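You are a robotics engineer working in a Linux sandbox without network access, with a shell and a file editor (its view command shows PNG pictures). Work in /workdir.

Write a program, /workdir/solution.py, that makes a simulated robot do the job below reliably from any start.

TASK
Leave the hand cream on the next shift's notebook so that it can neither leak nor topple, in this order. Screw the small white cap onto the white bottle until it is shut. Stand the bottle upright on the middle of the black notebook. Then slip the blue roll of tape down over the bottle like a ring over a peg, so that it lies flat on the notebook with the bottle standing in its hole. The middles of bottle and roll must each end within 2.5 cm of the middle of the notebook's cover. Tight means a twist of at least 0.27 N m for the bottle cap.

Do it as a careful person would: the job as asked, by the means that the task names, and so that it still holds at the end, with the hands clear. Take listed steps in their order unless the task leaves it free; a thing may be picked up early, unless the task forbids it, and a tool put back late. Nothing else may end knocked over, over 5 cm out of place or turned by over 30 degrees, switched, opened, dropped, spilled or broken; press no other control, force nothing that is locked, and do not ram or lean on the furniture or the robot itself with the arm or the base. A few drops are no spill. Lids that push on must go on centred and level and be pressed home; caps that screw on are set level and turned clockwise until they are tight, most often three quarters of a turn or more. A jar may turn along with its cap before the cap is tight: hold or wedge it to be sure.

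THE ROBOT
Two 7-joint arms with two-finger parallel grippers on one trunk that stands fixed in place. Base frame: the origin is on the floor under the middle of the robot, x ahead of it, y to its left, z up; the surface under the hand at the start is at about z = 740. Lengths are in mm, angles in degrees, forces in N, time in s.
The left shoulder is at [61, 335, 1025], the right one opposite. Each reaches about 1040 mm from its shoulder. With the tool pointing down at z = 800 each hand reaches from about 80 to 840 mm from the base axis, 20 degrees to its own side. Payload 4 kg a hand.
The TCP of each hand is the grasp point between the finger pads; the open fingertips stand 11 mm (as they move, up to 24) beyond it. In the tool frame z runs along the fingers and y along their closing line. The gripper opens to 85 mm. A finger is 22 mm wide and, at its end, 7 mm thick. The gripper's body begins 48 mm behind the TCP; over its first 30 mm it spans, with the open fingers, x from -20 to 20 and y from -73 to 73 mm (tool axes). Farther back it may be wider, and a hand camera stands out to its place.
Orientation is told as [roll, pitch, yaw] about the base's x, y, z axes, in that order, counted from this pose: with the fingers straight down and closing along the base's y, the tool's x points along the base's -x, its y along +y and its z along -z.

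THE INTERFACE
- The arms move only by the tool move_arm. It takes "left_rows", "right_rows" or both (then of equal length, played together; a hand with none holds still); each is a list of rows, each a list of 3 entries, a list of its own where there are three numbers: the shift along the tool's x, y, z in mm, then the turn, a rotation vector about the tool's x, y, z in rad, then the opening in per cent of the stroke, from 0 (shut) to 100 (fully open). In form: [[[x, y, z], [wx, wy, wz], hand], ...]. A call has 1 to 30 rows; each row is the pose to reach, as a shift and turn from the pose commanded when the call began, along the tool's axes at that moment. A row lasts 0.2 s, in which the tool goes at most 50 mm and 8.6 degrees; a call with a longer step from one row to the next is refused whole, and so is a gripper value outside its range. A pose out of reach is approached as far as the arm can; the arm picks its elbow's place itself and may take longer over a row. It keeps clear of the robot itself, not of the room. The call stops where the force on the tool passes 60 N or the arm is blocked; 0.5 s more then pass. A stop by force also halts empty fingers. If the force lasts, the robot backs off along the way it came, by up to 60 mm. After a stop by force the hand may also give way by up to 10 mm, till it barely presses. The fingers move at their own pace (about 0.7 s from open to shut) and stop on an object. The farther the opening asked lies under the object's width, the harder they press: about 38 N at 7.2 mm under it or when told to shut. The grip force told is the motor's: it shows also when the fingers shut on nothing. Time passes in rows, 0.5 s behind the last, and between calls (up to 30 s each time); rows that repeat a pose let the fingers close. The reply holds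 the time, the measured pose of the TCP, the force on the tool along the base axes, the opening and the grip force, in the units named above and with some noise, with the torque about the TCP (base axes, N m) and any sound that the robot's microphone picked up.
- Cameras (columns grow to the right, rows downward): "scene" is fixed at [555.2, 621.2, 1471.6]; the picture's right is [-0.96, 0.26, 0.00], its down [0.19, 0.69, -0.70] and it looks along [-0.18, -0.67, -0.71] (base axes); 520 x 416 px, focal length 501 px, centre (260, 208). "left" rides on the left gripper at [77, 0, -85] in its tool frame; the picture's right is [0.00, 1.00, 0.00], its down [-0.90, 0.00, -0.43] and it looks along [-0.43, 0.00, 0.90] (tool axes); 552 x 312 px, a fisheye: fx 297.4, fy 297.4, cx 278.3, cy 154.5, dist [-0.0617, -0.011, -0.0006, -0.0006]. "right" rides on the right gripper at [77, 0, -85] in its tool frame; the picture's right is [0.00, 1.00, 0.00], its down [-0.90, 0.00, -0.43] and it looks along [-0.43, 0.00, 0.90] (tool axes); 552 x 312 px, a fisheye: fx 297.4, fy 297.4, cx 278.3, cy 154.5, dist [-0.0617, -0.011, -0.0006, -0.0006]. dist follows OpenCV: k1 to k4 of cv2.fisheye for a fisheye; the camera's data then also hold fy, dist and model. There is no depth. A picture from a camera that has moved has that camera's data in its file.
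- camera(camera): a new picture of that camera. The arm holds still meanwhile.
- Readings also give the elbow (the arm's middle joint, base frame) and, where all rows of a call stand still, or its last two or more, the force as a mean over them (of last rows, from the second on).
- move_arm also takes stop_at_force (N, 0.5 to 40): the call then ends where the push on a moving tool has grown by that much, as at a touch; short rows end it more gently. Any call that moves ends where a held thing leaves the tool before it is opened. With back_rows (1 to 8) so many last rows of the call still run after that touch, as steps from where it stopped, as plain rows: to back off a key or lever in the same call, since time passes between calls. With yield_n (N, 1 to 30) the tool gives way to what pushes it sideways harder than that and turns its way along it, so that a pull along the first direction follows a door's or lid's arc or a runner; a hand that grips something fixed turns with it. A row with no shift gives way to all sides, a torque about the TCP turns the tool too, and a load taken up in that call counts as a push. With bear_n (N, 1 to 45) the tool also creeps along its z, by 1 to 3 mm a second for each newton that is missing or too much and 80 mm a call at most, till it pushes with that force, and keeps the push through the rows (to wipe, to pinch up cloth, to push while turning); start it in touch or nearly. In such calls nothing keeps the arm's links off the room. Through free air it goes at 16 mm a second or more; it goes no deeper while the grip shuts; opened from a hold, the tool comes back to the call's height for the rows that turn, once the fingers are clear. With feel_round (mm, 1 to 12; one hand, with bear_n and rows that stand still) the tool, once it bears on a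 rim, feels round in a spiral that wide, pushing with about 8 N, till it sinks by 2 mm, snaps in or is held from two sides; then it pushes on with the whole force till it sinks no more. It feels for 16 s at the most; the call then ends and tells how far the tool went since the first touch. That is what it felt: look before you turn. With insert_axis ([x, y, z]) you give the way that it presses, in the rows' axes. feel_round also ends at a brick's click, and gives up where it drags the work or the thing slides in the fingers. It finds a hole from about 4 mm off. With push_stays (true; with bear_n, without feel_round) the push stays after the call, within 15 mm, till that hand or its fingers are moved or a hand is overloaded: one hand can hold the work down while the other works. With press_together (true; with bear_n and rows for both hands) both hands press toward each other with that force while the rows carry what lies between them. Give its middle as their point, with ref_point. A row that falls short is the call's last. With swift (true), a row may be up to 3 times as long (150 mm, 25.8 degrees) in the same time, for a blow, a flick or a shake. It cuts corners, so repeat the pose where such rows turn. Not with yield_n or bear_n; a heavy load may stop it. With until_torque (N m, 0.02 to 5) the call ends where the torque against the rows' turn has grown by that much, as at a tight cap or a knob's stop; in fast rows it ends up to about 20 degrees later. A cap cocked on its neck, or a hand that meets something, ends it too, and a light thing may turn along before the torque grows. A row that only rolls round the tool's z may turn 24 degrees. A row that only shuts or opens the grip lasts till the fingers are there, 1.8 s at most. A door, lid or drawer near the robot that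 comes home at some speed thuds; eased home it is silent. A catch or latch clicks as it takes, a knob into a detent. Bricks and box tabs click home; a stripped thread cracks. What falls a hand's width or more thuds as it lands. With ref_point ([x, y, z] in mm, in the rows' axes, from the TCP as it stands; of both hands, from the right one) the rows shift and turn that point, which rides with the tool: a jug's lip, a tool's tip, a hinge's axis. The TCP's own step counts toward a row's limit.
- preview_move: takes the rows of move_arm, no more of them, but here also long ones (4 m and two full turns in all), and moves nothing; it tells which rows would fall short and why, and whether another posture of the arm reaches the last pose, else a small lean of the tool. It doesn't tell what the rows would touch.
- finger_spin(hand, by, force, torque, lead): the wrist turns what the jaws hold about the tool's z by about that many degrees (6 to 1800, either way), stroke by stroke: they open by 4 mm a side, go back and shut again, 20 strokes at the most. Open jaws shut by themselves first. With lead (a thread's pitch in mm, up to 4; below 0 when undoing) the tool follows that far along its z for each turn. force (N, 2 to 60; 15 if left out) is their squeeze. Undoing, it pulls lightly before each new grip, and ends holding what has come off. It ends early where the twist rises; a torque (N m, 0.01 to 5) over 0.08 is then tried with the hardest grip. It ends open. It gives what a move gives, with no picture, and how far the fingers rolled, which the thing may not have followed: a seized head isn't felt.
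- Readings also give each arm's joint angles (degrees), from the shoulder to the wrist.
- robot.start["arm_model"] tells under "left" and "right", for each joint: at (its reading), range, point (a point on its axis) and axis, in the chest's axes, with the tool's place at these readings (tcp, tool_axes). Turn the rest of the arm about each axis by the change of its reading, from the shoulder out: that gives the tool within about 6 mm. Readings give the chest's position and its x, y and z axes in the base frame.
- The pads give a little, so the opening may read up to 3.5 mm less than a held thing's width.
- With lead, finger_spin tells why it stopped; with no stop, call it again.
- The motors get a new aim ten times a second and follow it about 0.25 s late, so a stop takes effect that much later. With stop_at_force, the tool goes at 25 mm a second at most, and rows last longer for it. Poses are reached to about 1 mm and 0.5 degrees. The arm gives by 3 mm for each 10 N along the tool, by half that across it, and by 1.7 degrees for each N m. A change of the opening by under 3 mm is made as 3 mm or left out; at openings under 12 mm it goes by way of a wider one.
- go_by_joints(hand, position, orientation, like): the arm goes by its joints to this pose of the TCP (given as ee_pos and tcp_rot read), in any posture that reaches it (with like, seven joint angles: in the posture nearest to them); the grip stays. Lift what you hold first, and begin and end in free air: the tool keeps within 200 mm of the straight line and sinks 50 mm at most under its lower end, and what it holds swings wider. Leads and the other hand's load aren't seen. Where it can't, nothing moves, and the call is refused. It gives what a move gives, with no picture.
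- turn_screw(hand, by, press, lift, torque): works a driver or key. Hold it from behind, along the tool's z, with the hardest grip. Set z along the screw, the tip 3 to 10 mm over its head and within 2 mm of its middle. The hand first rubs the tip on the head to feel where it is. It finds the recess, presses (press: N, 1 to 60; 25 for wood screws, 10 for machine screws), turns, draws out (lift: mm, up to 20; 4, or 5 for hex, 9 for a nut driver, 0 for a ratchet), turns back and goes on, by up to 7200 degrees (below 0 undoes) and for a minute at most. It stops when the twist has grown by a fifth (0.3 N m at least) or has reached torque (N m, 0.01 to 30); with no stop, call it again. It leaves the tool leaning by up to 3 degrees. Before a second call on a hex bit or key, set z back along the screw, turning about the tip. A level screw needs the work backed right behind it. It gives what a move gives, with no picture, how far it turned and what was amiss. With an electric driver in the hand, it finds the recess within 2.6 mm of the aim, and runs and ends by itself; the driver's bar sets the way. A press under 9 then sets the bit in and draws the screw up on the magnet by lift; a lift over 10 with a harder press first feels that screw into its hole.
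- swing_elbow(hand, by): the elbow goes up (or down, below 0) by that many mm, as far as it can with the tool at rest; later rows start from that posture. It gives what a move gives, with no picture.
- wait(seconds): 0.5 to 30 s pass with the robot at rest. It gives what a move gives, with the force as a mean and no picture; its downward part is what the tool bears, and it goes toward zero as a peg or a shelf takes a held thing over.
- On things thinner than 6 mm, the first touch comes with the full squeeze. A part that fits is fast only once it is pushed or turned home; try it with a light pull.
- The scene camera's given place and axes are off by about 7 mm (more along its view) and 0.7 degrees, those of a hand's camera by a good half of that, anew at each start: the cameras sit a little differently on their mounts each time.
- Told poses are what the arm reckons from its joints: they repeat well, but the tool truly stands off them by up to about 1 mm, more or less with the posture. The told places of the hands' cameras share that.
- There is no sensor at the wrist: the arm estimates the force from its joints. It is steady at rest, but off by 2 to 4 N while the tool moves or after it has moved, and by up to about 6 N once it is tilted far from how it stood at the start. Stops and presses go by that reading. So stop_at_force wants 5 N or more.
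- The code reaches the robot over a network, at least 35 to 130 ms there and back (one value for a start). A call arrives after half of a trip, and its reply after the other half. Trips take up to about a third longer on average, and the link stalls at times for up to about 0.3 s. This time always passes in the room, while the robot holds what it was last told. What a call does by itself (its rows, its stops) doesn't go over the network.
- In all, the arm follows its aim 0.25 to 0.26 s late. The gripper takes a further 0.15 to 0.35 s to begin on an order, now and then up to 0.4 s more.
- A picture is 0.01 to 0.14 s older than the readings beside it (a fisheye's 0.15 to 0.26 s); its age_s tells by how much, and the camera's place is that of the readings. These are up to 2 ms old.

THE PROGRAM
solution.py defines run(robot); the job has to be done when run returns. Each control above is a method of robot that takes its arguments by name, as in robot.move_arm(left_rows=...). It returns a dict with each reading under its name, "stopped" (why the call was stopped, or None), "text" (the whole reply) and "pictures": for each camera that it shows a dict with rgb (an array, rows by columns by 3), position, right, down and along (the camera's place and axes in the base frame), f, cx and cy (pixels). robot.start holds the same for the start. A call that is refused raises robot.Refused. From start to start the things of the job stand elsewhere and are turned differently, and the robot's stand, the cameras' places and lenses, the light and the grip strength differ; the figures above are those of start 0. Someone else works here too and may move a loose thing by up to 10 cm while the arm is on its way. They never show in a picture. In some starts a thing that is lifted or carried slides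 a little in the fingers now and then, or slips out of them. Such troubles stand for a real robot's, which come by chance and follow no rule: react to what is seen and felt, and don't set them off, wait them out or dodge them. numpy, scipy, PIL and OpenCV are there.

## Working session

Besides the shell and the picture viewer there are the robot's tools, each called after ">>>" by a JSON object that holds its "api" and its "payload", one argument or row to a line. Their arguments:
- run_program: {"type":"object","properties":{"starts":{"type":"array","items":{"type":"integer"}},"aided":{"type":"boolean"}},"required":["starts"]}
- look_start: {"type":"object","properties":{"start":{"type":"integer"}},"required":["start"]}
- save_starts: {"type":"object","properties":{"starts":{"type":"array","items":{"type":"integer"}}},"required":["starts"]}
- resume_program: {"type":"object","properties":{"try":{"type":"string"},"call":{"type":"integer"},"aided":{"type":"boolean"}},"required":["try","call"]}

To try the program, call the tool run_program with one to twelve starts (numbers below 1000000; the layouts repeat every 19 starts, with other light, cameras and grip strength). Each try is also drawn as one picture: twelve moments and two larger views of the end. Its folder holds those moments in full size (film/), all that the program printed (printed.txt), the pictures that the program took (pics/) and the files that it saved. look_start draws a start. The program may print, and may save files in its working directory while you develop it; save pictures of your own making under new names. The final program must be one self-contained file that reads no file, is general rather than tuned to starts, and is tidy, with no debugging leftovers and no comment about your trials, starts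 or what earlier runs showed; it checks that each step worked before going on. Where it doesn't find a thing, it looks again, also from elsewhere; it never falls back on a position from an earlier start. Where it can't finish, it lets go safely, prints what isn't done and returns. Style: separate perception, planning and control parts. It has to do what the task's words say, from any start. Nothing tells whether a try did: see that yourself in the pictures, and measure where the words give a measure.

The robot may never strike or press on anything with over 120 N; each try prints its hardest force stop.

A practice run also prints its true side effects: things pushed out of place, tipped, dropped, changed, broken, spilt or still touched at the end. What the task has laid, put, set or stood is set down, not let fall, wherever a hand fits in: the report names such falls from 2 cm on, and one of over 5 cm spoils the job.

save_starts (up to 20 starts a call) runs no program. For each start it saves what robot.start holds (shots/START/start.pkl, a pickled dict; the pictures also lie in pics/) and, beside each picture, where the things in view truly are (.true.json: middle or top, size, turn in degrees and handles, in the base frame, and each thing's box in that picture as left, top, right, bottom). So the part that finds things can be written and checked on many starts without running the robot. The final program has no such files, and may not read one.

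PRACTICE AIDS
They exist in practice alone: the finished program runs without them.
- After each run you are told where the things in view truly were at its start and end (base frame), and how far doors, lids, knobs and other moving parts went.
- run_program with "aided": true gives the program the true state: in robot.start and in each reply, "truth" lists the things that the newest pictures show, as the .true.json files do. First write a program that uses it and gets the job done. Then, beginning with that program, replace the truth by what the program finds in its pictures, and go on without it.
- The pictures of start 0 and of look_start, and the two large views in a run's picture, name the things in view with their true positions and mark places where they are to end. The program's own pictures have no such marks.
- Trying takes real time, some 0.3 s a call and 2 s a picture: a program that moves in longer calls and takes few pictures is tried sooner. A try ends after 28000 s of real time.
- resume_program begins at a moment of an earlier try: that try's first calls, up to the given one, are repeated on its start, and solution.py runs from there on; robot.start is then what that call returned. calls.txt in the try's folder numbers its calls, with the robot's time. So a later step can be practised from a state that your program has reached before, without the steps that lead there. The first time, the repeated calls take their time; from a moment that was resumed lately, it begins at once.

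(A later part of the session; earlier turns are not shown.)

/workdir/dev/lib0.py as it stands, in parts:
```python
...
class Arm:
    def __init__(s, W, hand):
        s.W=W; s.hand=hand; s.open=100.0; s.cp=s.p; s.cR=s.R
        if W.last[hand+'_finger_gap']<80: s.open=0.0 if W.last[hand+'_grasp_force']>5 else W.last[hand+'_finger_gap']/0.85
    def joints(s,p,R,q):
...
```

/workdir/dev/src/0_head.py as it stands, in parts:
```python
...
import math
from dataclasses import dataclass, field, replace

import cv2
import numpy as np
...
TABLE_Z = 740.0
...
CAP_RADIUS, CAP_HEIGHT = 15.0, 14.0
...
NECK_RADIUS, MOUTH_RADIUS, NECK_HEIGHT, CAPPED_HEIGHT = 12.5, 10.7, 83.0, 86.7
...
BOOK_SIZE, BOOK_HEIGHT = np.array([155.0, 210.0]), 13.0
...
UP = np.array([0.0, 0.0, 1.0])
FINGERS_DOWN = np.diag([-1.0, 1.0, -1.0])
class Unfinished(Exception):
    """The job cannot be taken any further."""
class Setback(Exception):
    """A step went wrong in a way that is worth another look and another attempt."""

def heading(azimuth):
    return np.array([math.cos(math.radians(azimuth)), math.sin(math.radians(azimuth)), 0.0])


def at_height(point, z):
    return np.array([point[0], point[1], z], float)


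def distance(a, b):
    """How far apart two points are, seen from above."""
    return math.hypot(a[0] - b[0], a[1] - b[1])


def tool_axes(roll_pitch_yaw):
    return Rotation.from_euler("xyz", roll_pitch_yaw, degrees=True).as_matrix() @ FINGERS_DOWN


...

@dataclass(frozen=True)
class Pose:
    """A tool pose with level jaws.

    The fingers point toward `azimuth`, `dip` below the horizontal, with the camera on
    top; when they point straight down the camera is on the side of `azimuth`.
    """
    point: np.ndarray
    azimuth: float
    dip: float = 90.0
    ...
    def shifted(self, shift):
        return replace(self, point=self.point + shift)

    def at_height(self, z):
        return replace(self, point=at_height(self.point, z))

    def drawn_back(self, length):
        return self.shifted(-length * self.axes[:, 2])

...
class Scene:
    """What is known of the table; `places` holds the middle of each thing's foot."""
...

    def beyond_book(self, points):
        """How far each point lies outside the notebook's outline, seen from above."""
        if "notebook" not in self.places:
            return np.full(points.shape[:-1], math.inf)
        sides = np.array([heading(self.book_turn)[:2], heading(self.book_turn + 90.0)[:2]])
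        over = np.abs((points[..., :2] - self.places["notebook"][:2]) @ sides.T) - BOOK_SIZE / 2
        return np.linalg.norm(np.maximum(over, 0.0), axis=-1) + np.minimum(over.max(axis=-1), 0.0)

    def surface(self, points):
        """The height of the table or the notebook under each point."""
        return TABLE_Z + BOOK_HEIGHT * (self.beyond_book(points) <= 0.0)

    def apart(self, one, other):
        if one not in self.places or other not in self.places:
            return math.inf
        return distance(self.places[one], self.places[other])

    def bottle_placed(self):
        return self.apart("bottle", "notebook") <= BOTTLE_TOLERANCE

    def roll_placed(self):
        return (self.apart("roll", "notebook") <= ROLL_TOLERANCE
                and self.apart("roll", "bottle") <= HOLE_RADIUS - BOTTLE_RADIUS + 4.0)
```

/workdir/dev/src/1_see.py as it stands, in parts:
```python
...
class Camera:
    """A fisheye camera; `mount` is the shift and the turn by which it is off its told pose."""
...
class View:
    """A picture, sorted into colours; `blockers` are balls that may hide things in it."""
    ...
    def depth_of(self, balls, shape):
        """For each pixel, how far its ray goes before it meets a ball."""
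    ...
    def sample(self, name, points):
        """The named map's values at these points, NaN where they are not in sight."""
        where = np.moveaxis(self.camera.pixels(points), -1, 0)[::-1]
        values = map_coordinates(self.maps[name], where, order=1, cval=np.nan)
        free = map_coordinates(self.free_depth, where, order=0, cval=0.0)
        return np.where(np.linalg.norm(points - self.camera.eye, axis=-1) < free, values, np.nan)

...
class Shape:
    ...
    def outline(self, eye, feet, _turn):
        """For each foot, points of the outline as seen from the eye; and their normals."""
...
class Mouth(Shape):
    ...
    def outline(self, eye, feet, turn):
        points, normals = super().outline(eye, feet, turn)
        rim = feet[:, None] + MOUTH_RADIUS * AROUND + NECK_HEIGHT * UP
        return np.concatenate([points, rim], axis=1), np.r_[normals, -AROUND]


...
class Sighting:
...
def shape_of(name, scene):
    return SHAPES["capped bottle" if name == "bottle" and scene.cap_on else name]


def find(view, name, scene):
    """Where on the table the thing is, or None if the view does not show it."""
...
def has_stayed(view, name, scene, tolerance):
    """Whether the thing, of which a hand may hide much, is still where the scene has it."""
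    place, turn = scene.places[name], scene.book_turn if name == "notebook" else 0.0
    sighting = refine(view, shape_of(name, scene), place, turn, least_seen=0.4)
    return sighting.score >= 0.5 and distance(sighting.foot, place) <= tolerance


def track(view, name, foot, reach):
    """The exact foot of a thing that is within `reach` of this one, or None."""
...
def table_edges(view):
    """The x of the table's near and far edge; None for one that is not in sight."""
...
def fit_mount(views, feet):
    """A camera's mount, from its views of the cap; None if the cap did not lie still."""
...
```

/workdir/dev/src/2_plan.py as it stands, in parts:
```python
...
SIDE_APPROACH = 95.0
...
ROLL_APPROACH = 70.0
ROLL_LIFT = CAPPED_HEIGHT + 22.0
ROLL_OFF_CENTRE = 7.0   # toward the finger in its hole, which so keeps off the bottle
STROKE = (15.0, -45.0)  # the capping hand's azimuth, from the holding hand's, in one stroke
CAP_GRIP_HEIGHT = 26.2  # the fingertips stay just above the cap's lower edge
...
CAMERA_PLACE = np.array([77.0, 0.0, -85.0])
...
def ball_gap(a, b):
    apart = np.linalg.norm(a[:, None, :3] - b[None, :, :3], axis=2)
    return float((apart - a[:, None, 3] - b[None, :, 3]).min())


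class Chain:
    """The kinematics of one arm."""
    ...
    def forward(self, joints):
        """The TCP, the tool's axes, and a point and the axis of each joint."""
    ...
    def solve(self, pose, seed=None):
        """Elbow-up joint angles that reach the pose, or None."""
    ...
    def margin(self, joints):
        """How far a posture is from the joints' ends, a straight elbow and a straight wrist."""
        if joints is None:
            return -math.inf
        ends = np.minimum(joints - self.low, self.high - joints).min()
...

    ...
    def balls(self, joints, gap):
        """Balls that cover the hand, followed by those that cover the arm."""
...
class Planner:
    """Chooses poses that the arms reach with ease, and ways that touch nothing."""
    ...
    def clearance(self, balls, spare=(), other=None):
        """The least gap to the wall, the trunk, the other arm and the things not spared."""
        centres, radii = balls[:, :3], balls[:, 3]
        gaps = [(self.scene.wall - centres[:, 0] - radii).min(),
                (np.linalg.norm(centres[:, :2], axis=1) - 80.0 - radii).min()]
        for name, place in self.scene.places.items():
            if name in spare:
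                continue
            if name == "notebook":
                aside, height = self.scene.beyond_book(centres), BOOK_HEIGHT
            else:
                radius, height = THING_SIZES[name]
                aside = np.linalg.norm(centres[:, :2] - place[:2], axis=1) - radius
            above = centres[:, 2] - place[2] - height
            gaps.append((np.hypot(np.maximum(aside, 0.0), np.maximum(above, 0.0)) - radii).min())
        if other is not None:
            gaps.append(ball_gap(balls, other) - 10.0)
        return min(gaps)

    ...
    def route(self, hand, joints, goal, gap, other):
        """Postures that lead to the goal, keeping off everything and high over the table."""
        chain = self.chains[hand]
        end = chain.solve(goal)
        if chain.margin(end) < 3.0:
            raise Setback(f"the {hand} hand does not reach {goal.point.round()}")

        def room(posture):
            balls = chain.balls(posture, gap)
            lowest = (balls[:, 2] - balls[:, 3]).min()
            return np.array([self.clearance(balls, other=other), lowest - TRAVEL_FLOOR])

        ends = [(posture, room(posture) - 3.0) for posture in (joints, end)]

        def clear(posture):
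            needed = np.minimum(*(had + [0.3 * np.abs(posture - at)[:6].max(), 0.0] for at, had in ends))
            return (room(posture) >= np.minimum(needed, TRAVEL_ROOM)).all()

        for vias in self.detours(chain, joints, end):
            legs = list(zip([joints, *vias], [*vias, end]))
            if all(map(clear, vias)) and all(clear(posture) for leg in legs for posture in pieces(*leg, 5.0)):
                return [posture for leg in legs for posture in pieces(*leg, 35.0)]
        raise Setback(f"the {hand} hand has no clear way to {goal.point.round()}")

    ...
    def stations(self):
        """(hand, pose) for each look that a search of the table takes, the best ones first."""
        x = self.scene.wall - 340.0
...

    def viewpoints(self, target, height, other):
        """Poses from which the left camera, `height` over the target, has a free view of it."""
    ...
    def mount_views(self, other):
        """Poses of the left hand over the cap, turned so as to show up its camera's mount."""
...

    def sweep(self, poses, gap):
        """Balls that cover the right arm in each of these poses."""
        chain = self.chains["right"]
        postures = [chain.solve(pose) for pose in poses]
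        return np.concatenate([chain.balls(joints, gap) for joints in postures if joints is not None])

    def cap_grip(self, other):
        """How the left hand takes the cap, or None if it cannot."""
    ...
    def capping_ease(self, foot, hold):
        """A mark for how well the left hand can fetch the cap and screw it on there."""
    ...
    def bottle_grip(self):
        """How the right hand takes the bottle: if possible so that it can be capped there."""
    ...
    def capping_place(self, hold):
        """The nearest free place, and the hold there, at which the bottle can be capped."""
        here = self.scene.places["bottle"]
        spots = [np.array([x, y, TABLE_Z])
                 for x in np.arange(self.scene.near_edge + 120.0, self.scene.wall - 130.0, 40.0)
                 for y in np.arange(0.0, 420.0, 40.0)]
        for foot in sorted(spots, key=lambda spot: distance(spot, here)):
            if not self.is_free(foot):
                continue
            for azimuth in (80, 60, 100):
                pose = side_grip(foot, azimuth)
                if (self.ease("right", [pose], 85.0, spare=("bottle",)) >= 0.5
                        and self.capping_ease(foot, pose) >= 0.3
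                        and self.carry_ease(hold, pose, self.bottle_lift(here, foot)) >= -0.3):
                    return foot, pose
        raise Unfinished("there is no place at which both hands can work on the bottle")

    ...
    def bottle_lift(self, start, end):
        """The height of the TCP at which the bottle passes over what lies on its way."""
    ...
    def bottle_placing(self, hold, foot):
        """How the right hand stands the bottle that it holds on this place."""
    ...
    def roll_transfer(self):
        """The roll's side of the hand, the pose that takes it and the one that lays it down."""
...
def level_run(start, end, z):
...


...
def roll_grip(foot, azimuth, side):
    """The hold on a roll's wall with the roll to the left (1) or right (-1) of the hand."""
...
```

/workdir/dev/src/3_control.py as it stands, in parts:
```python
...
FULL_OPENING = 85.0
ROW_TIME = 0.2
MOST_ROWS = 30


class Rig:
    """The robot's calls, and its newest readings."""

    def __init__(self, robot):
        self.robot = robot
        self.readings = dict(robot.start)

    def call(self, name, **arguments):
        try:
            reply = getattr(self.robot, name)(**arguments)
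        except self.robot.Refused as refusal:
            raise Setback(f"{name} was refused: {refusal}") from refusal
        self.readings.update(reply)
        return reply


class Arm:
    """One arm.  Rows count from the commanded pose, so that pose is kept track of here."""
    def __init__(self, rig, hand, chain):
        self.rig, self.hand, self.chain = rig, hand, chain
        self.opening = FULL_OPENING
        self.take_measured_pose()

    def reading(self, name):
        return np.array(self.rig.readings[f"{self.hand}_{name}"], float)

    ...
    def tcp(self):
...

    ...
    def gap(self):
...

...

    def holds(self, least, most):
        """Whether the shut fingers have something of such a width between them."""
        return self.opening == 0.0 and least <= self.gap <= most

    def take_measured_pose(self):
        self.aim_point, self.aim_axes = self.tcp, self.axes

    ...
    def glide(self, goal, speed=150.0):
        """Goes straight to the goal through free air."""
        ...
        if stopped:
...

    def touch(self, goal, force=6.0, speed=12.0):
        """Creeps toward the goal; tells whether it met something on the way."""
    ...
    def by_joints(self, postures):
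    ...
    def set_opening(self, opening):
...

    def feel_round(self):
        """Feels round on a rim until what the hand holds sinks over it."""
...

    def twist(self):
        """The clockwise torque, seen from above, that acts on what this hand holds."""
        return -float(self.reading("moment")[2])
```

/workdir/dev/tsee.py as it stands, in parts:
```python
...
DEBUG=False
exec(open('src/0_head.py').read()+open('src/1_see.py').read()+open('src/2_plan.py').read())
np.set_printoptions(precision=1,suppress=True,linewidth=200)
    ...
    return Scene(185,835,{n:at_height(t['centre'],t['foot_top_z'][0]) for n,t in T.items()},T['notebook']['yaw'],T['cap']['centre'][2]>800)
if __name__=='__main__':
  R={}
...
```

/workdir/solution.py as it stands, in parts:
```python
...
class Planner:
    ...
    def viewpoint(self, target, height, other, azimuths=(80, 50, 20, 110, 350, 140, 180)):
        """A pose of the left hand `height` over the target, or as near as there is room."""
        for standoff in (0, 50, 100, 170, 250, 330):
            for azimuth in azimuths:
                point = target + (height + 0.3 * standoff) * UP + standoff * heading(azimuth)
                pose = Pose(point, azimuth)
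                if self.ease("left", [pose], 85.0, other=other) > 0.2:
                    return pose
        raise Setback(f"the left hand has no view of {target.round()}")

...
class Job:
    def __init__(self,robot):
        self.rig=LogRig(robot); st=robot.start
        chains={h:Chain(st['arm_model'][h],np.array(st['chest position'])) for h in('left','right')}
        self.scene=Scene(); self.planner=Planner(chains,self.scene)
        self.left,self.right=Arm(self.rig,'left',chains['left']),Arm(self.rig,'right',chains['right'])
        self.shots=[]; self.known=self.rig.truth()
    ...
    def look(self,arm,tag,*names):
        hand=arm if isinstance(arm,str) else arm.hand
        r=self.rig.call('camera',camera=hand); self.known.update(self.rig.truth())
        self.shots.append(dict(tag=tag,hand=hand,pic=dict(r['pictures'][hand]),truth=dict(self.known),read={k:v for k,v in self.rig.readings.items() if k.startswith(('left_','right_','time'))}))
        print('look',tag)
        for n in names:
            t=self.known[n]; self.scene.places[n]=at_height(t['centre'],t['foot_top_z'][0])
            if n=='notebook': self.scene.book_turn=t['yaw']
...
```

```bash
cd /workdir/dev; python - <<'EOF'
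s=open('src/3_control.py').read()
s=s.replace('''        self.opening = FULL_OPENING
        self.take_measured_pose()
''','''        self.opening = FULL_OPENING
        self.load = None
        self.take_measured_pose()
''')
s=s.replace('''class Rig:''','''@dataclass
class Load:
    """A thing in a hand: the pose in which it last stood, and the height it travels at."""
    name: str
    rest: Pose
    travel_z: float


class Rig:''')
s=s.replace('''MOST_ROWS = 30
''','''MOST_ROWS = 30
HELD_GAPS = {"cap": (26.0, 32.0), "bottle": (33.5, 40.0), "roll": (14.0, 25.0)}
''')
i,j=s.index('    def holds('),s.index('    def take_measured_pose(')
s=s[:i]+'''    def holds(self, name):
        """Whether the shut fingers have something as wide as this thing between them."""
        least, most = HELD_GAPS[name]
        return self.opening == 0.0 and least <= self.gap <= most

'''+s[j:]
i=s.index('    def twist(self)')
s=s[:i]+'''    def twist(self, samples=1):
        """The clockwise torque, seen from above, that acts on what this hand holds."""
        moments = [self.reading("moment")[2]]
        for _ in range(samples - 1):
            self.rig.call("wait", seconds=0.5)
            moments.append(self.reading("moment")[2])
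        return -float(np.mean(moments))
'''
open('src/3_control.py','w').write(s)
EOF
cat > src/4_job.py <<'EOF'


# ----------------------------------------------------------------------------------
# The job
# ----------------------------------------------------------------------------------

SEEN_BY = {"left": ("notebook", "bottle", "cap", "roll"), "right": ("roll",)}
MOST_SETBACKS = 12
CLEAR_Z = TABLE_Z + 160.0
SEAT_HEIGHT = NECK_HEIGHT - 7.3 + CAP_GRIP_HEIGHT   # of the TCP, as the threads meet
THREAD_PITCH = 3.0
FIRM_TWIST = 0.45


class Job:
    def __init__(self, robot):
        self.rig, self.scene = Rig(robot), Scene()
        chest = np.array(robot.start["chest position"])
        chains = {hand: Chain(robot.start["arm_model"][hand], chest) for hand in SEEN_BY}
        self.planner = Planner(chains, self.scene)
        self.arms = {hand: Arm(self.rig, hand, chain) for hand, chain in chains.items()}
        self.left, self.right = self.arms["left"], self.arms["right"]
        self.mounts = {}

    def work(self):
        """Takes the steps in order; after a setback it starts again from what is then seen."""
        self.measure_table()
        for _ in range(MOST_SETBACKS):
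            try:
                self.let_go()
                self.search()
                if "left" not in self.mounts:
                    self.calibrate()
                if not self.scene.cap_tight:
                    self.shut_bottle()
                    self.stand_bottle()
                elif not self.scene.bottle_placed():
                    self.stand_bottle()
                if not self.scene.roll_placed():
                    self.ring_bottle()
                return
            except Setback as setback:
                print(f"Trying again: {setback}.")
        raise Unfinished("there were too many setbacks")

    def undone(self):
        steps = {"the cap is not screwed tight": self.scene.cap_tight,
                 "the bottle does not stand on the middle of the notebook": self.scene.bottle_placed(),
                 "the roll does not lie round the bottle": self.scene.roll_placed()}
        return [step for step, done in steps.items() if not done]

    # Looking

    def view(self, arm, picture=None):
        picture = picture or self.rig.call("camera", camera=arm.hand)["pictures"][arm.hand]
        blockers = np.r_[self.left.balls(), self.right.balls()]
        return View(picture, self.mounts.get(arm.hand, np.zeros(6)), blockers)

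    def loose_things(self, arm):
        """The things on the table that this hand's camera can tell."""
        held = [each.load.name for each in self.arms.values() if each.load]
        return [name for name in SEEN_BY[arm.hand]
                if name not in held and not (name == "cap" and self.scene.cap_on)]

    def look(self, arm, *wanted):
        """Measures the wanted things and notes others that have moved; names those it found."""
        view, found = self.view(arm), set()
        for name in self.loose_things(arm):
            sighting = find(view, name, self.scene)
            if sighting is None:
                continue
            known = self.scene.places.get(name)
            news = known is None or (sighting.score > 0.85 and distance(known, sighting.foot) > 15.0)
            if name in wanted or news:
                self.scene.note(name, sighting.foot, sighting.turn)
                found.add(name)
        return found

    def lose(self, name):
        self.scene.places.pop(name, None)
        return Setback(f"the {name} is not where it was")

    def measure(self, arm, name, tolerance):
        """The thing's exact place, which must be about where it was taken to be."""
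        known = self.scene.places[name]
        if name not in self.look(arm, name):
            raise self.lose(name)
        if distance(known, self.scene.places[name]) > tolerance:
            raise Setback(f"the {name} has moved")
        return self.scene.places[name]

    def confirm(self, *names):
        """Makes sure with the left camera that these things have not moved."""
        view = self.view(self.left)
        for name in names:
            if not has_stayed(view, name, self.scene, 12.0 if name == "notebook" else 7.0):
                raise self.lose(name)

    def watch(self, target, height, right_poses=(), skip=0):
        """Brings the left camera over the target, out of the way of these right-hand poses."""
        other = np.concatenate([self.right.balls(), *self.planner.sweep(right_poses)])
        for pose in islice(self.planner.viewpoints(target, height, other), skip, skip + 5):
            if self.try_travel(self.left, pose):
                return
        raise Setback(f"the left hand has no view of {target.round()}")

    def inspect(self, *names):
        """Measures things that lie together from above, and from other sides if need be."""
        missing = set(names)
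        for skip in (0, 2, 3):
            first = self.scene.places[names[0]]
            self.watch(first + 20.0 * UP, 300.0 if "notebook" in names else 230.0, skip=skip)
            missing -= self.look(self.left, *missing)
            if not missing:
                return
        raise self.lose(missing.pop())

    def measure_table(self):
        """Finds the wall behind the table before either hand goes anywhere."""
        pictures = self.rig.robot.start["pictures"]
        walls = [table_edges(self.view(arm, pictures[hand]))[1] for hand, arm in self.arms.items()]
        safe = max(self.left.tcp[0], self.right.tcp[0]) + 200.0
        self.scene.wall = min((wall for wall in walls if wall), default=safe)

    def search(self):
        """Looks over the table, from one station after another, for the things not known."""
        for hand, pose in self.planner.stations():
            arm = self.arms[hand]
            if any(name not in self.scene.places for name in self.loose_things(arm)):
                if self.try_travel(arm, pose):
                    self.look(arm)
        missing = [name for name in self.loose_things(self.left) if name not in self.scene.places]
        if missing:
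            raise Unfinished(f"the {' and the '.join(missing)} could not be found")

    def calibrate(self):
        """Finds how the left camera sits on its hand, by looking at the cap from all round."""
        views, feet = [], []
        self.inspect("cap")
        for pose in self.planner.mount_views(self.right.balls()):
            self.travel(self.left, pose)
            views.append(self.view(self.left))
            feet.append(track(views[-1], "cap", self.scene.places["cap"], 14.0))
            if feet[-1] is None:
                raise self.lose("cap")
        mount = fit_mount(views, feet) if len(views) > 1 else None
        if mount is None:
            raise Setback("the views of the cap do not agree")
        self.mounts["left"] = mount

    # Moving and gripping

    def travel(self, arm, goal):
        other = (self.right if arm is self.left else self.left).balls()
        arm.by_joints(self.planner.route(arm.hand, arm.joints, goal, arm.gap, other))

    def try_travel(self, arm, goal):
        try:
            self.travel(arm, goal)
        except NoWay:
            return False
        return True

    def grip(self, arm, name, travel_z):
        arm.set_opening(0.0)
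        if not arm.holds(name):
            raise self.lose(name)
        arm.load = Load(name, arm.pose, travel_z)

    def check_hold(self, arm):
        if not arm.holds(arm.load.name):
            raise Setback(f"the {arm.load.name} has slipped out of the fingers")

    def carry(self, arm, goal):
        """Lifts what the hand holds to its travelling height and takes it over the goal."""
        z = arm.load.travel_z
        arm.glide(arm.pose.at_height(z), 60.0)
        self.check_hold(arm)
        if arm is self.left:
            self.travel(arm, goal.at_height(z))
        else:
            arm.glide(goal.at_height(z), 90.0)
        self.check_hold(arm)

    def set_down(self, arm, rest):
        """Lowers what the hand holds until it is felt to stand."""
        name = arm.load.name
        if arm.touch(rest.shifted(10.0 * UP), speed=25.0) and arm.holds(name):
            if arm.tcp[2] > rest.point[2] + 25.0:
                raise Setback(f"the {name} met something on its way down")
        elif arm.holds(name) and not arm.touch(rest.shifted(-12.0 * UP)):
            raise Setback(f"the {name} found nothing to stand on")
        self.check_hold(arm)
        arm.load.rest = arm.pose

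    def release(self, arm):
        """Opens the hand, draws it back along its fingers and raises it."""
        if arm.opening == 0.0:
            arm.set_opening(arm.gap + (7.0 if arm.holds("roll") else 25.0))
        arm.load = None
        pose = arm.pose
        rise = self.scene.surface(pose.point) + 82.0 - pose.point[2]
        if rise > 1.0:
            arm.glide(pose.drawn_back(rise / math.sin(math.radians(pose.dip))), 50.0)
        if arm.pose.point[2] < CLEAR_Z:
            arm.glide(arm.pose.at_height(CLEAR_Z))
        if arm.opening < FULL_OPENING:
            arm.set_opening(FULL_OPENING)

    def let_go(self):
        """Puts back whatever the hands hold, and takes them clear of the table."""
        for arm in self.arms.values():
            load = arm.load
            if load and arm.holds(load.name) and np.linalg.norm(arm.tcp - load.rest.point) > 4.0:
                self.carry(arm, load.rest)
                self.set_down(arm, load.rest)
            elif load and not arm.holds(load.name):
                self.lose(load.name)
            self.release(arm)

    # Shutting the bottle

    def hold_bottle(self):
        """The right hand takes the bottle from the side while the left camera watches."""
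        self.inspect("bottle")
        foot, grip = self.scene.places["bottle"], self.planner.bottle_grip()
        back = grip.drawn_back(SIDE_APPROACH)
        hover = back.shifted(60.0 * UP)
        self.watch(foot + 40.0 * UP, 250.0, [hover, grip])
        self.travel(self.right, hover)
        for pose, speed in ((back, 120.0), (grip.drawn_back(45.0), 80.0), (grip, 50.0)):
            self.confirm("bottle")
            self.right.glide(pose, speed)
        self.grip(self.right, "bottle", grip.point[2])

    def move_bottle(self, foot, hold, *under):
        """Stands the held bottle there, once it is sure that the things under it have stayed."""
        right = self.right
        z = right.load.travel_z = self.planner.bottle_lift(self.scene.places["bottle"], foot)
        self.watch(foot, 300.0, level_run(right.pose, hold, z))
        self.carry(right, hold)
        self.confirm(*under)
        self.set_down(right, hold)
        self.scene.note("bottle", foot)

    def shut_bottle(self):
        self.hold_bottle()
        if self.planner.capping_ease(self.scene.places["bottle"], self.right.pose) < 0.0:
            self.move_bottle(*self.planner.capping_place(self.right.pose))
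        seat = self.find_seat()
        if not self.scene.cap_on:
            self.fetch_cap()
            self.seat_cap(seat)
        self.screw_cap(seat)

    def find_seat(self):
        """The left hand's pose on the held bottle's axis, at the start of a stroke."""
        foot, azimuth = self.scene.places["bottle"], self.right.pose.azimuth
        self.travel(self.left, Pose(foot + (NECK_HEIGHT + 65.0) * UP, azimuth))
        if self.scene.cap_on:
            axis = track(self.view(self.left), "cap", foot + (CAPPED_HEIGHT + 1.0 - CAP_HEIGHT) * UP, 8.0)
        else:
            axis = track(self.view(self.left), "mouth", foot, 8.0)
        if axis is None:
            raise self.lose("bottle")
        self.scene.note("bottle", at_height(axis, foot[2]))
        return Pose(at_height(axis, foot[2] + SEAT_HEIGHT), azimuth + STROKE[0])

    def fetch_cap(self):
        left, grip = self.left, self.planner.cap_grip(self.right.balls())
        if grip is None:
            raise Setback("the left hand cannot take the cap where it lies")
        hover = grip.shifted(110.0 * UP)
        self.travel(left, hover)
        left.set_opening(52.0)
        for rise, tolerance in ((35.0, 20.0), (8.0, 6.0)):
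            grip = replace(grip, point=self.measure(left, "cap", tolerance) + CAP_GRIP_HEIGHT * UP)
            left.glide(grip.shifted(max(rise, 22.0) * UP), 100.0)
        if left.touch(grip, force=8.0, speed=25.0) and left.tcp[2] > grip.point[2] + 3.0:
            raise self.lose("cap")
        self.grip(left, "cap", hover.point[2])

    def seat_cap(self, seat):
        """Sets the cap level on the neck, allowing for where it lies in the fingers."""
        left = self.left
        self.carry(left, seat)
        expected = left.tcp - CAP_GRIP_HEIGHT * UP
        held = track(self.view(left), "cap", expected, 7.0)
        if held is None:
            raise Setback("the cap has shifted in the fingers")
        ahead = heading(seat.azimuth)
        aim = seat.shifted(-((held - expected) @ ahead) * ahead)
        left.glide(aim.shifted(16.0 * UP), 50.0)
        touched = left.touch(aim.shifted(-7.0 * UP), force=7.0)
        if touched and left.tcp[2] > seat.point[2] + 4.0:
            left.feel_round()
        self.check_hold(left)
        if not touched or left.tcp[2] > seat.point[2] + 4.0:
            raise Setback("the cap did not go over the neck")
        left.set_opening(38.0)
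        left.load, self.scene.cap_on = None, True
        del self.scene.places["cap"]

    def screw_cap(self, seat):
        """Turns the cap stroke by stroke until the holding hand feels a firm twist."""
        left, right, turned = self.left, self.right, 0.0

        def pose(stroke):
            return seat.turned(-stroke).shifted(-turned / 360.0 * THREAD_PITCH * UP)

        while turned < 720.0:
            left.set_opening(38.0)
            left.glide(pose(0.0), 60.0)
            left.set_opening(0.0)
            if not left.holds("cap"):
                self.scene.cap_on = False
                raise self.lose("cap")
            idle, twist, stroke = right.twist(4), 0.0, 0.0
            while stroke < STROKE[0] - STROKE[1]:
                step = 5.0 if twist > 0.15 else 15.0
                stroke, turned = stroke + step, turned + step
                left.glide(pose(stroke))
                twist = right.twist() - idle
                if twist > 0.15:
                    twist = right.twist(4) - idle
                if DEBUG: print("twist", turned, round(twist, 2))
                if twist >= FIRM_TWIST:
                    self.scene.cap_tight = True
                    self.release(left)
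                    return
        raise Unfinished("the cap does not come tight")

    # Standing it on the notebook, and ringing it

    def stand_bottle(self):
        if self.right.load is None:
            self.hold_bottle()
        self.inspect("notebook")
        middle = self.scene.places["notebook"] + BOOK_HEIGHT * UP
        self.move_bottle(middle, self.planner.bottle_placing(self.right.pose, middle), "notebook")
        self.release(self.right)
        self.inspect("notebook", "bottle")
        if not self.scene.bottle_placed():
            raise Setback("the bottle is off the middle of the notebook")

    def fetch_roll(self, side, take, travel_z):
        """Takes the roll by its wall; returns where the right camera sees it in the hand."""
        right = self.right
        self.travel(right, take.shifted(120.0 * UP))
        right.set_opening(45.0)
        for standoff, tolerance in ((ROLL_APPROACH, 20.0), (25.0, 8.0)):
            take = roll_grip(self.measure(right, "roll", tolerance), take.azimuth, side)
            right.glide(take.drawn_back(max(standoff, 50.0)), 100.0)
        if right.touch(take, force=8.0, speed=25.0) and right.tcp[2] > take.point[2] + 4.0:
            raise self.lose("roll")
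        self.grip(right, "roll", travel_z)
        return self.roll_in_hand(side)

    def roll_in_hand(self, side):
        """How far the held roll is seen to lie from where the grip should put it (tool axes)."""
        pose = self.right.pose
        expected = pose.point - roll_grip(np.zeros(3), pose.azimuth, side).point
        held = track(self.view(self.right), "roll", expected, 14.0)
        if held is None:
            raise Setback("the roll has shifted in the fingers")
        return (held - expected) @ pose.axes

    def ring_bottle(self):
        right, foot = self.right, self.scene.places["bottle"]
        side, take, lay = self.planner.roll_transfer()
        lay = lay.shifted(-side * ROLL_OFF_CENTRE * heading(lay.azimuth + 90.0))
        z = lay.point[2] + ROLL_LIFT
        self.watch(foot + 20.0 * UP, 280.0, [*level_run(take, lay, z), lay])
        at_first = self.fetch_roll(side, take, z)
        self.carry(right, lay)
        lay = lay.shifted(lay.axes @ (at_first - self.roll_in_hand(side)))
        right.glide(lay.at_height(z))
        self.confirm("notebook", "bottle")
        self.set_down(right, lay)
        self.scene.note("roll", foot)
        self.release(right)
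        self.inspect("notebook", "bottle", "roll")
        if self.undone():
            raise Setback(" and ".join(self.undone()))


def run(robot):
    job = Job(robot)
    try:
        job.work()
    except (Unfinished, Setback) as trouble:
        print(f"Stopping: {trouble}.")
        try:
            job.let_go()
        except Setback as setback:
            print(f"The hands are not clear: {setback}.")
        print(f"Not done: {'; '.join(job.undone()) or 'the last check'}.")
    else:
        print(f"Done: the cap is tight, the bottle stands {job.scene.apart('bottle', 'notebook'):.0f} mm "
              f"and the roll lies {job.scene.apart('roll', 'notebook'):.0f} mm from the notebook's middle.")
EOF
python - <<'EOF'
s=open('src/0_head.py').read()
s=s.replace('''def heading(azimuth):''','''class NoWay(Setback):
    """A hand cannot get to a pose; it has not moved."""


def heading(azimuth):''')
s=s.replace('from dataclasses import dataclass, field, replace\n','from dataclasses import dataclass, field, replace\nfrom itertools import islice\n')
s=s.replace('''    def beyond_book(self, points):''','''    def note(self, name, foot, turn=0.0):
        self.places[name] = foot
        if name == "notebook":
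            self.book_turn = turn

    def beyond_book(self, points):''')
open('src/0_head.py','w').write(s)
s=open('src/2_plan.py').read()
s=s.replace('raise Setback(f"the {hand} hand does not reach','raise NoWay(f"the {hand} hand does not reach').replace('raise Setback(f"the {hand} hand has no clear','raise NoWay(f"the {hand} hand has no clear')
s=s.replace('''    def sweep(self, poses, gap):''','''    def sweep(self, poses):''').replace('''        return np.concatenate([chain.balls(joints, gap) for joints in postures if joints is not None])''','''        return [chain.balls(joints, 85.0) for joints in postures if joints is not None]''')
s=s.replace('np.arange(self.scene.near_edge + 120.0, self.scene.wall - 130.0, 40.0)','self.scene.wall - np.arange(160.0, 481.0, 40.0)')
open('src/2_plan.py','w').write(s)
EOF
cat > devwrap.py <<'EOF'


# ================= development wrapper (not part of the final program) =================
import pickle, traceback, builtins, inspect as _insp
DEBUG=True
np.set_printoptions(precision=1,suppress=True,linewidth=200)
NAMES={'hand cream bottle':'bottle','bottle cap':'cap','masking tape':'roll','notebook':'notebook'}
LOG=open('log.txt','w'); CALLS=[]; SHOTS=[]; KNOWN={}
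def print(*a):
    t=' '.join(map(str,a)); LOG.write(t+'\n'); LOG.flush()
    if t.startswith(('Trying','Stopping','Done','Not done','The hands','FAILED','Traceback','SUM')): builtins.print(t)
def where(): return '>'.join(f.function for f in _insp.stack(0)[::-1] if f.frame.f_locals.get('self').__class__ is Job and f.function!='work')
_call=Rig.call
def call(self,name,**a):
    w=where()
    try: r=_call(self,name,**a)
    except Setback as e: print('  REFUSED',w,name,e); raise
    rd={k:v for k,v in self.readings.items() if k.startswith(('left_','right_','time'))}
    CALLS.append(dict(name=name,where=w,args={k:v for k,v in a.items()},read=rd,stopped=r.get('stopped')))
    for t in r.get('truth') or []:
        n=NAMES[t['name']]; o=KNOWN.get(n); KNOWN[n]=t
        if o and (np.abs(np.array(o['centre'])-t['centre']).max()>1.5 or abs(o['tilt']-t['tilt'])>1): print('      T',n,t['centre'],'tilt',t['tilt'],'yaw',t['yaw'])
    if name=='camera':
        SHOTS.append(dict(tag=w,n=len(CALLS),hand=a['camera'],pic=dict(r['pictures'][a['camera']]),truth=dict(KNOWN),read=rd,mount=JOB.mounts.get(a['camera'],np.zeros(6)),scene=pickle.loads(pickle.dumps(JOB.scene.__dict__))))
        print(len(CALLS),'PIC',len(SHOTS)-1,a['camera'],w)
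    elif name!='wait':
        h='left' if ('left_rows' in a or a.get('hand')=='left') else 'right'
        extra=[l for l in r['text'].split('\n') if not l.startswith(('left_','right_','chest','time','left joints','right joints','stopped'))]
        print(len(CALLS),w,name[:2],h[0],r.get('time'),r.get(h+'_ee_pos'),r.get(h+'_tcp_rot'),'F',r.get(h+'_wrist_force'),'gap',r.get(h+'_finger_gap'),'q',[round(v) for v in r.get(h+'_joint angles')],r['stopped'] or '',extra or '')
    return r
Rig.call=call
_note=Scene.note
def note(self,name,foot,turn=0.0):
    _note(self,name,foot,turn); print('    note',name,foot,*(['err',foot[:2]-KNOWN[name]['centre'][:2]] if name in KNOWN else []))
Scene.note=note
_init=Job.__init__
def init(self,robot):
    global JOB; JOB=self; _init(self,robot)
Job.__init__=init
_run=run
def run(robot):
    for t in robot.start.get('truth') or []: KNOWN[NAMES[t['name']]]=t
    try: _run(robot)
    except Exception: print('FAILED',traceback.format_exc())
    print('SUM calls',len(CALLS),'pics',len(SHOTS),'time',JOB.rig.readings['time'],'wall',JOB.scene.wall,'mount',JOB.mounts.get('left'))
    pickle.dump(SHOTS,open('shots.pkl','wb')); pickle.dump(CALLS,open('calls.pkl','wb'))
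EOF
cat > build.sh <<'EOF'
#!/bin/bash
cd /workdir/dev
if [ "$1" = final ]; then cat src/*.py | grep -v 'if DEBUG' > ../solution.py; else cat src/*.py devwrap.py > ../solution.py; fi
python -m py_compile ../solution.py && wc -l ../solution.py
EOF
chmod +x build.sh; ./build.sh
```

```text
1408 ../solution.py
```

```bash
cd /workdir/dev; cat > mock.py <<'EOF'
import pickle,json,glob,time,sys,traceback
DEBUG=False
exec(''.join(open(f).read() for f in sorted(glob.glob('src/*.py'))))
np.set_printoptions(precision=0,suppress=True,linewidth=200)
N={'hand cream bottle':'bottle','bottle cap':'cap','masking tape':'roll','notebook':'notebook'}
_View=View
class View(_View):
    def __init__(s,picture,mount,blockers):
        picture=dict(picture); s.picture=picture
        small=dict(picture,f=picture['f']/4,fy=picture['fy']/4,cx=picture['cx']/4,cy=picture['cy']/4)
        s.camera=Camera(small,mount); s.free_depth=s.depth_of(blockers,(78,138)); s.maps={'one':np.ones((78,138))}
def seen(view,name,scene):
    sh=shape_of(name,scene); t=W.T.places[name]; P,n=sh.outline(view.camera.eye,t[None],W.T.book_turn)
    return np.isfinite(view.sample('one',P-sh.band*n)*view.sample('one',P+sh.band*n)).mean()
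def find(view,name,scene):
    f=seen(view,name,scene)
    return Sighting(W.T.places[name].copy(),W.T.book_turn,min(1,f/.75),1) if f>.6 else None
def has_stayed(view,name,scene,tol):
    f=seen(view,name,scene); W.vis.append((round(f,2),name))
    return f>.3 and distance(W.T.places[name],scene.places[name])<tol
def track(view,name,foot,reach): return foot
def fit_mount(v,f): W.ncal=len(v); return np.zeros(6)
def table_edges(v): return W.T.wall-600,W.T.wall
class World:
    Refused=type('Refused',(Exception,),{})
    def __init__(s,k,seed=None):
        s.start=st=pickle.load(open(f'../shots/{k%19}/start.pkl','rb')); T={}
        for f in glob.glob(f'../shots/{k%19}/pics/*.true.json'):
            for t in json.load(open(f))['things']: T[N[t['name']]]=t
        wall=835 if T['cap']['centre'][0]>540 else 785
        s.T=Scene(wall-600,wall,{n:at_height(t['centre'],740) for n,t in T.items()},T['notebook']['yaw'])
        if k>=19:
            rng=np.random.default_rng(k); n=list(T)[rng.integers(4)]; n=sorted(T)[k//19%4]; R={'cap':15,'bottle':19,'roll':56,'notebook':115}
            for _ in range(200):
                p=s.T.places[n]+rng.uniform(60,100)*heading(rng.uniform(0,360))
                if wall-600+R[n]+10<p[0]<wall-R[n]-20 and all(distance(p,q)>R[n]+R[m]+20 for m,q in s.T.places.items() if m!=n): s.T.places[n]=p; break
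        s.ch={h:Chain(st['arm_model'][h],np.array(st['chest position'])) for h in('left','right')}
        s.q={h:np.array(st[h+'_joint angles']) for h in s.ch}; s.gap={h:85. for h in s.ch}; s.held={h:None for h in s.ch}
        s.pose={h:(np.array(st[h+'_ee_pos']),tool_axes(st[h+'_tcp_rot'])) for h in s.ch}; s.turn=0; s.n=0; s.pics=0; s.vis=[]; s.worst=(99,); s.arm=(99,); s.mar=(99,); s.hops=0
        s.init={n:p.copy() for n,p in s.T.places.items()}
    def reply(s,stopped=None):
        r={'stopped':stopped,'text':''}; s.n+=1
        for h in s.ch:
            p,a=s.pose[h]; r.update({h+'_ee_pos':p,h+'_tcp_rot':Rotation.from_matrix(a@FINGERS_DOWN).as_euler('xyz',degrees=True),h+'_joint angles':s.q[h],h+'_finger_gap':s.gap[h],h+'_moment':[0,0,-max(0,s.turn-245)*.02],h+'_grasp_force':30,h+'_wrist_force':[0,0,0]})
        return r
    def check(s,h):
        import inspect; w=lambda:'>'.join(f.function for f in inspect.stack(0)[::-1] if f.frame.f_locals.get('self').__class__ is Job and f.function!='work')
        B={k:s.ch[k].balls(s.q[k],s.gap[k]) for k in s.ch}; b=B[h]; c=(s.T.wall-b[:,0]-b[:,3]).min()
        if c<s.worst[0]: s.worst=(round(c),w())
        if not (s.held['right']=='bottle' and h=='left' and distance(s.pose['left'][0],s.T.places['bottle'])<10):
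            c=ball_gap(B['left'],B['right'])
            if c<s.arm[0]: s.arm=(round(c),w())
        m=np.minimum(s.q[h]-s.ch[h].low,s.ch[h].high-s.q[h]).min()
        if m<s.mar[0]: s.mar=(round(m),w())
    def setpose(s,h,p,a):
        if s.held[h] and not (s.held[h]=='cap' and s.T.cap_on):
            p0,a0=s.pose[h]; n=s.held[h]; s.T.places[n]=p+a@a0.T@(s.T.places[n]-p0)
        elif s.held[h]: s.turn-=math.degrees(Rotation.from_matrix(a@s.pose[h][1].T).as_rotvec()[2])
        s.pose[h]=(p,a); s.check(h)
    def go_by_joints(s,hand,position,orientation,like):
        s.hops+=1
        for q in np.linspace(s.q[hand],like,5)[1:]: s.q[hand]=q; s.setpose(hand,*s.ch[hand].forward(q)[:2])
        return s.reply()
    def move_arm(s,left_rows=None,right_rows=None,stop_at_force=None,**k):
        h,rows=('left',left_rows) if left_rows else ('right',right_rows); p0,a0=s.pose[h]; last=np.zeros(6); assert len(rows)<=30
        for sh,tu,op in rows:
            assert np.linalg.norm(sh-last[:3])<=50 and np.linalg.norm(tu-last[3:])<=math.radians(8.6),(sh,tu); last=np.r_[sh,tu]
            p,a=p0+a0@sh,a0@Rotation.from_rotvec(tu).as_matrix(); n=s.held[h]
            if stop_at_force and n:
                z=s.T.places[n][2]+p[2]-s.pose[h][0][2]; fl=s.T.surface(s.T.places[n])
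                if n=='cap' and s.T.apart('cap','bottle')<5: fl=s.T.places['bottle'][2]+75.7
                if z<fl: s.setpose(h,p+(fl-z)*UP,a); s.T.cap_on|=n=='cap' and fl>800; return s.reply('stopped by touch')
            class P_: point=p; axes=a; dip=90
            q=s.ch[h].solve(P_,s.q[h])
            if q is None or s.ch[h].margin(q)<-8: raise RuntimeError(f'unreachable {h} {p} {q}')
            s.q[h]=q; s.setpose(h,p,a); s.gap[h]=op*.85
            if op==0:
                if not n:
                    n=min(('cap',) if h=='left' else('bottle','roll'),key=lambda n:abs(distance(s.T.places[n],p)-{'roll':46}.get(n,5))); s.held[h]=n
                s.gap[h]={'cap':29.3,'bottle':37,'roll':20}[n]
            else: s.held[h]=None
        return s.reply()
    def wait(s,seconds): return s.reply()
    def camera(s,camera):
        p,a=s.pose[camera]; s.pics+=1
        return {'pictures':{camera:dict(s.start['pictures'][camera],position=p+a@CAMERA_PLACE,right=a@[0,1,0],down=a@[-.902,0,-.431],along=a@[-.431,0,.902])}}
def one(k):
    global W; W=World(k); t=time.time(); out=[]
    globals()['print']=lambda *a: out.append(' '.join(map(str,a)))
    try: run(W)
    except Exception: out.append(traceback.format_exc()[-600:])
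    del globals()['print']
    ok=len(out)==1 and out[0].startswith('Done')
    return ok and W.worst[0]>3 and W.arm[0]>5 and W.mar[0]>2,f"{k} calls {W.n} hops {W.hops} pics {W.pics} cal {getattr(W,'ncal',0)} wall {W.worst} arm {W.arm} joint {W.mar} vis {min(W.vis,default=0)} {time.time()-t:.0f}s "+('' if ok else f"{ {n:p[:2] for n,p in W.init.items()} } "+' | '.join(dict.fromkeys(out)))
if __name__=='__main__':
    from multiprocessing import Pool
    ks=range(int(sys.argv[1]),int(sys.argv[2])); bad=0
    for ok,t in Pool(2).imap(one,ks):
        bad+=not ok
        if not ok or len(sys.argv)>3: print(t[:900],flush=True)
    print('bad',bad,'of',len(ks))
EOF
export OMP_NUM_THREADS=1 OPENBLAS_NUM_THREADS=1; time python mock.py 0 4 v
```

```text
0 calls 136 hops 31 pics 26 cal 3 wall (25, 'search>try_travel>travel') arm (47, 'shut_bottle>hold_bottle') joint (12, 'search>try_travel>travel') vis (np.float64(0.98), 'notebook') 2s 
1 calls 141 hops 36 pics 25 cal 3 wall (45, 'ring_bottle>release') arm (35, 'shut_bottle>fetch_cap>travel') joint (14, 'search>try_travel>travel') vis (np.float64(0.98), 'notebook') 2s 
2 calls 141 hops 40 pics 24 cal 3 wall (34, 'ring_bottle>release') arm (37, 'stand_bottle>inspect>watch>try_travel>travel') joint (11, 'search>try_travel>travel') vis (np.float64(0.83), 'notebook') 1s 
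3 calls 136 hops 36 pics 25 cal 3 wall (76, 'stand_bottle>inspect>watch>try_travel>travel') arm (37, 'shut_bottle>seat_cap>carry>travel') joint (11, 'search>try_travel>travel') vis (np.float64(1.0), 'bottle') 1s 
bad 0 of 4
real	0m3.808s
user	0m6.235s
sys	0m0.150s
```

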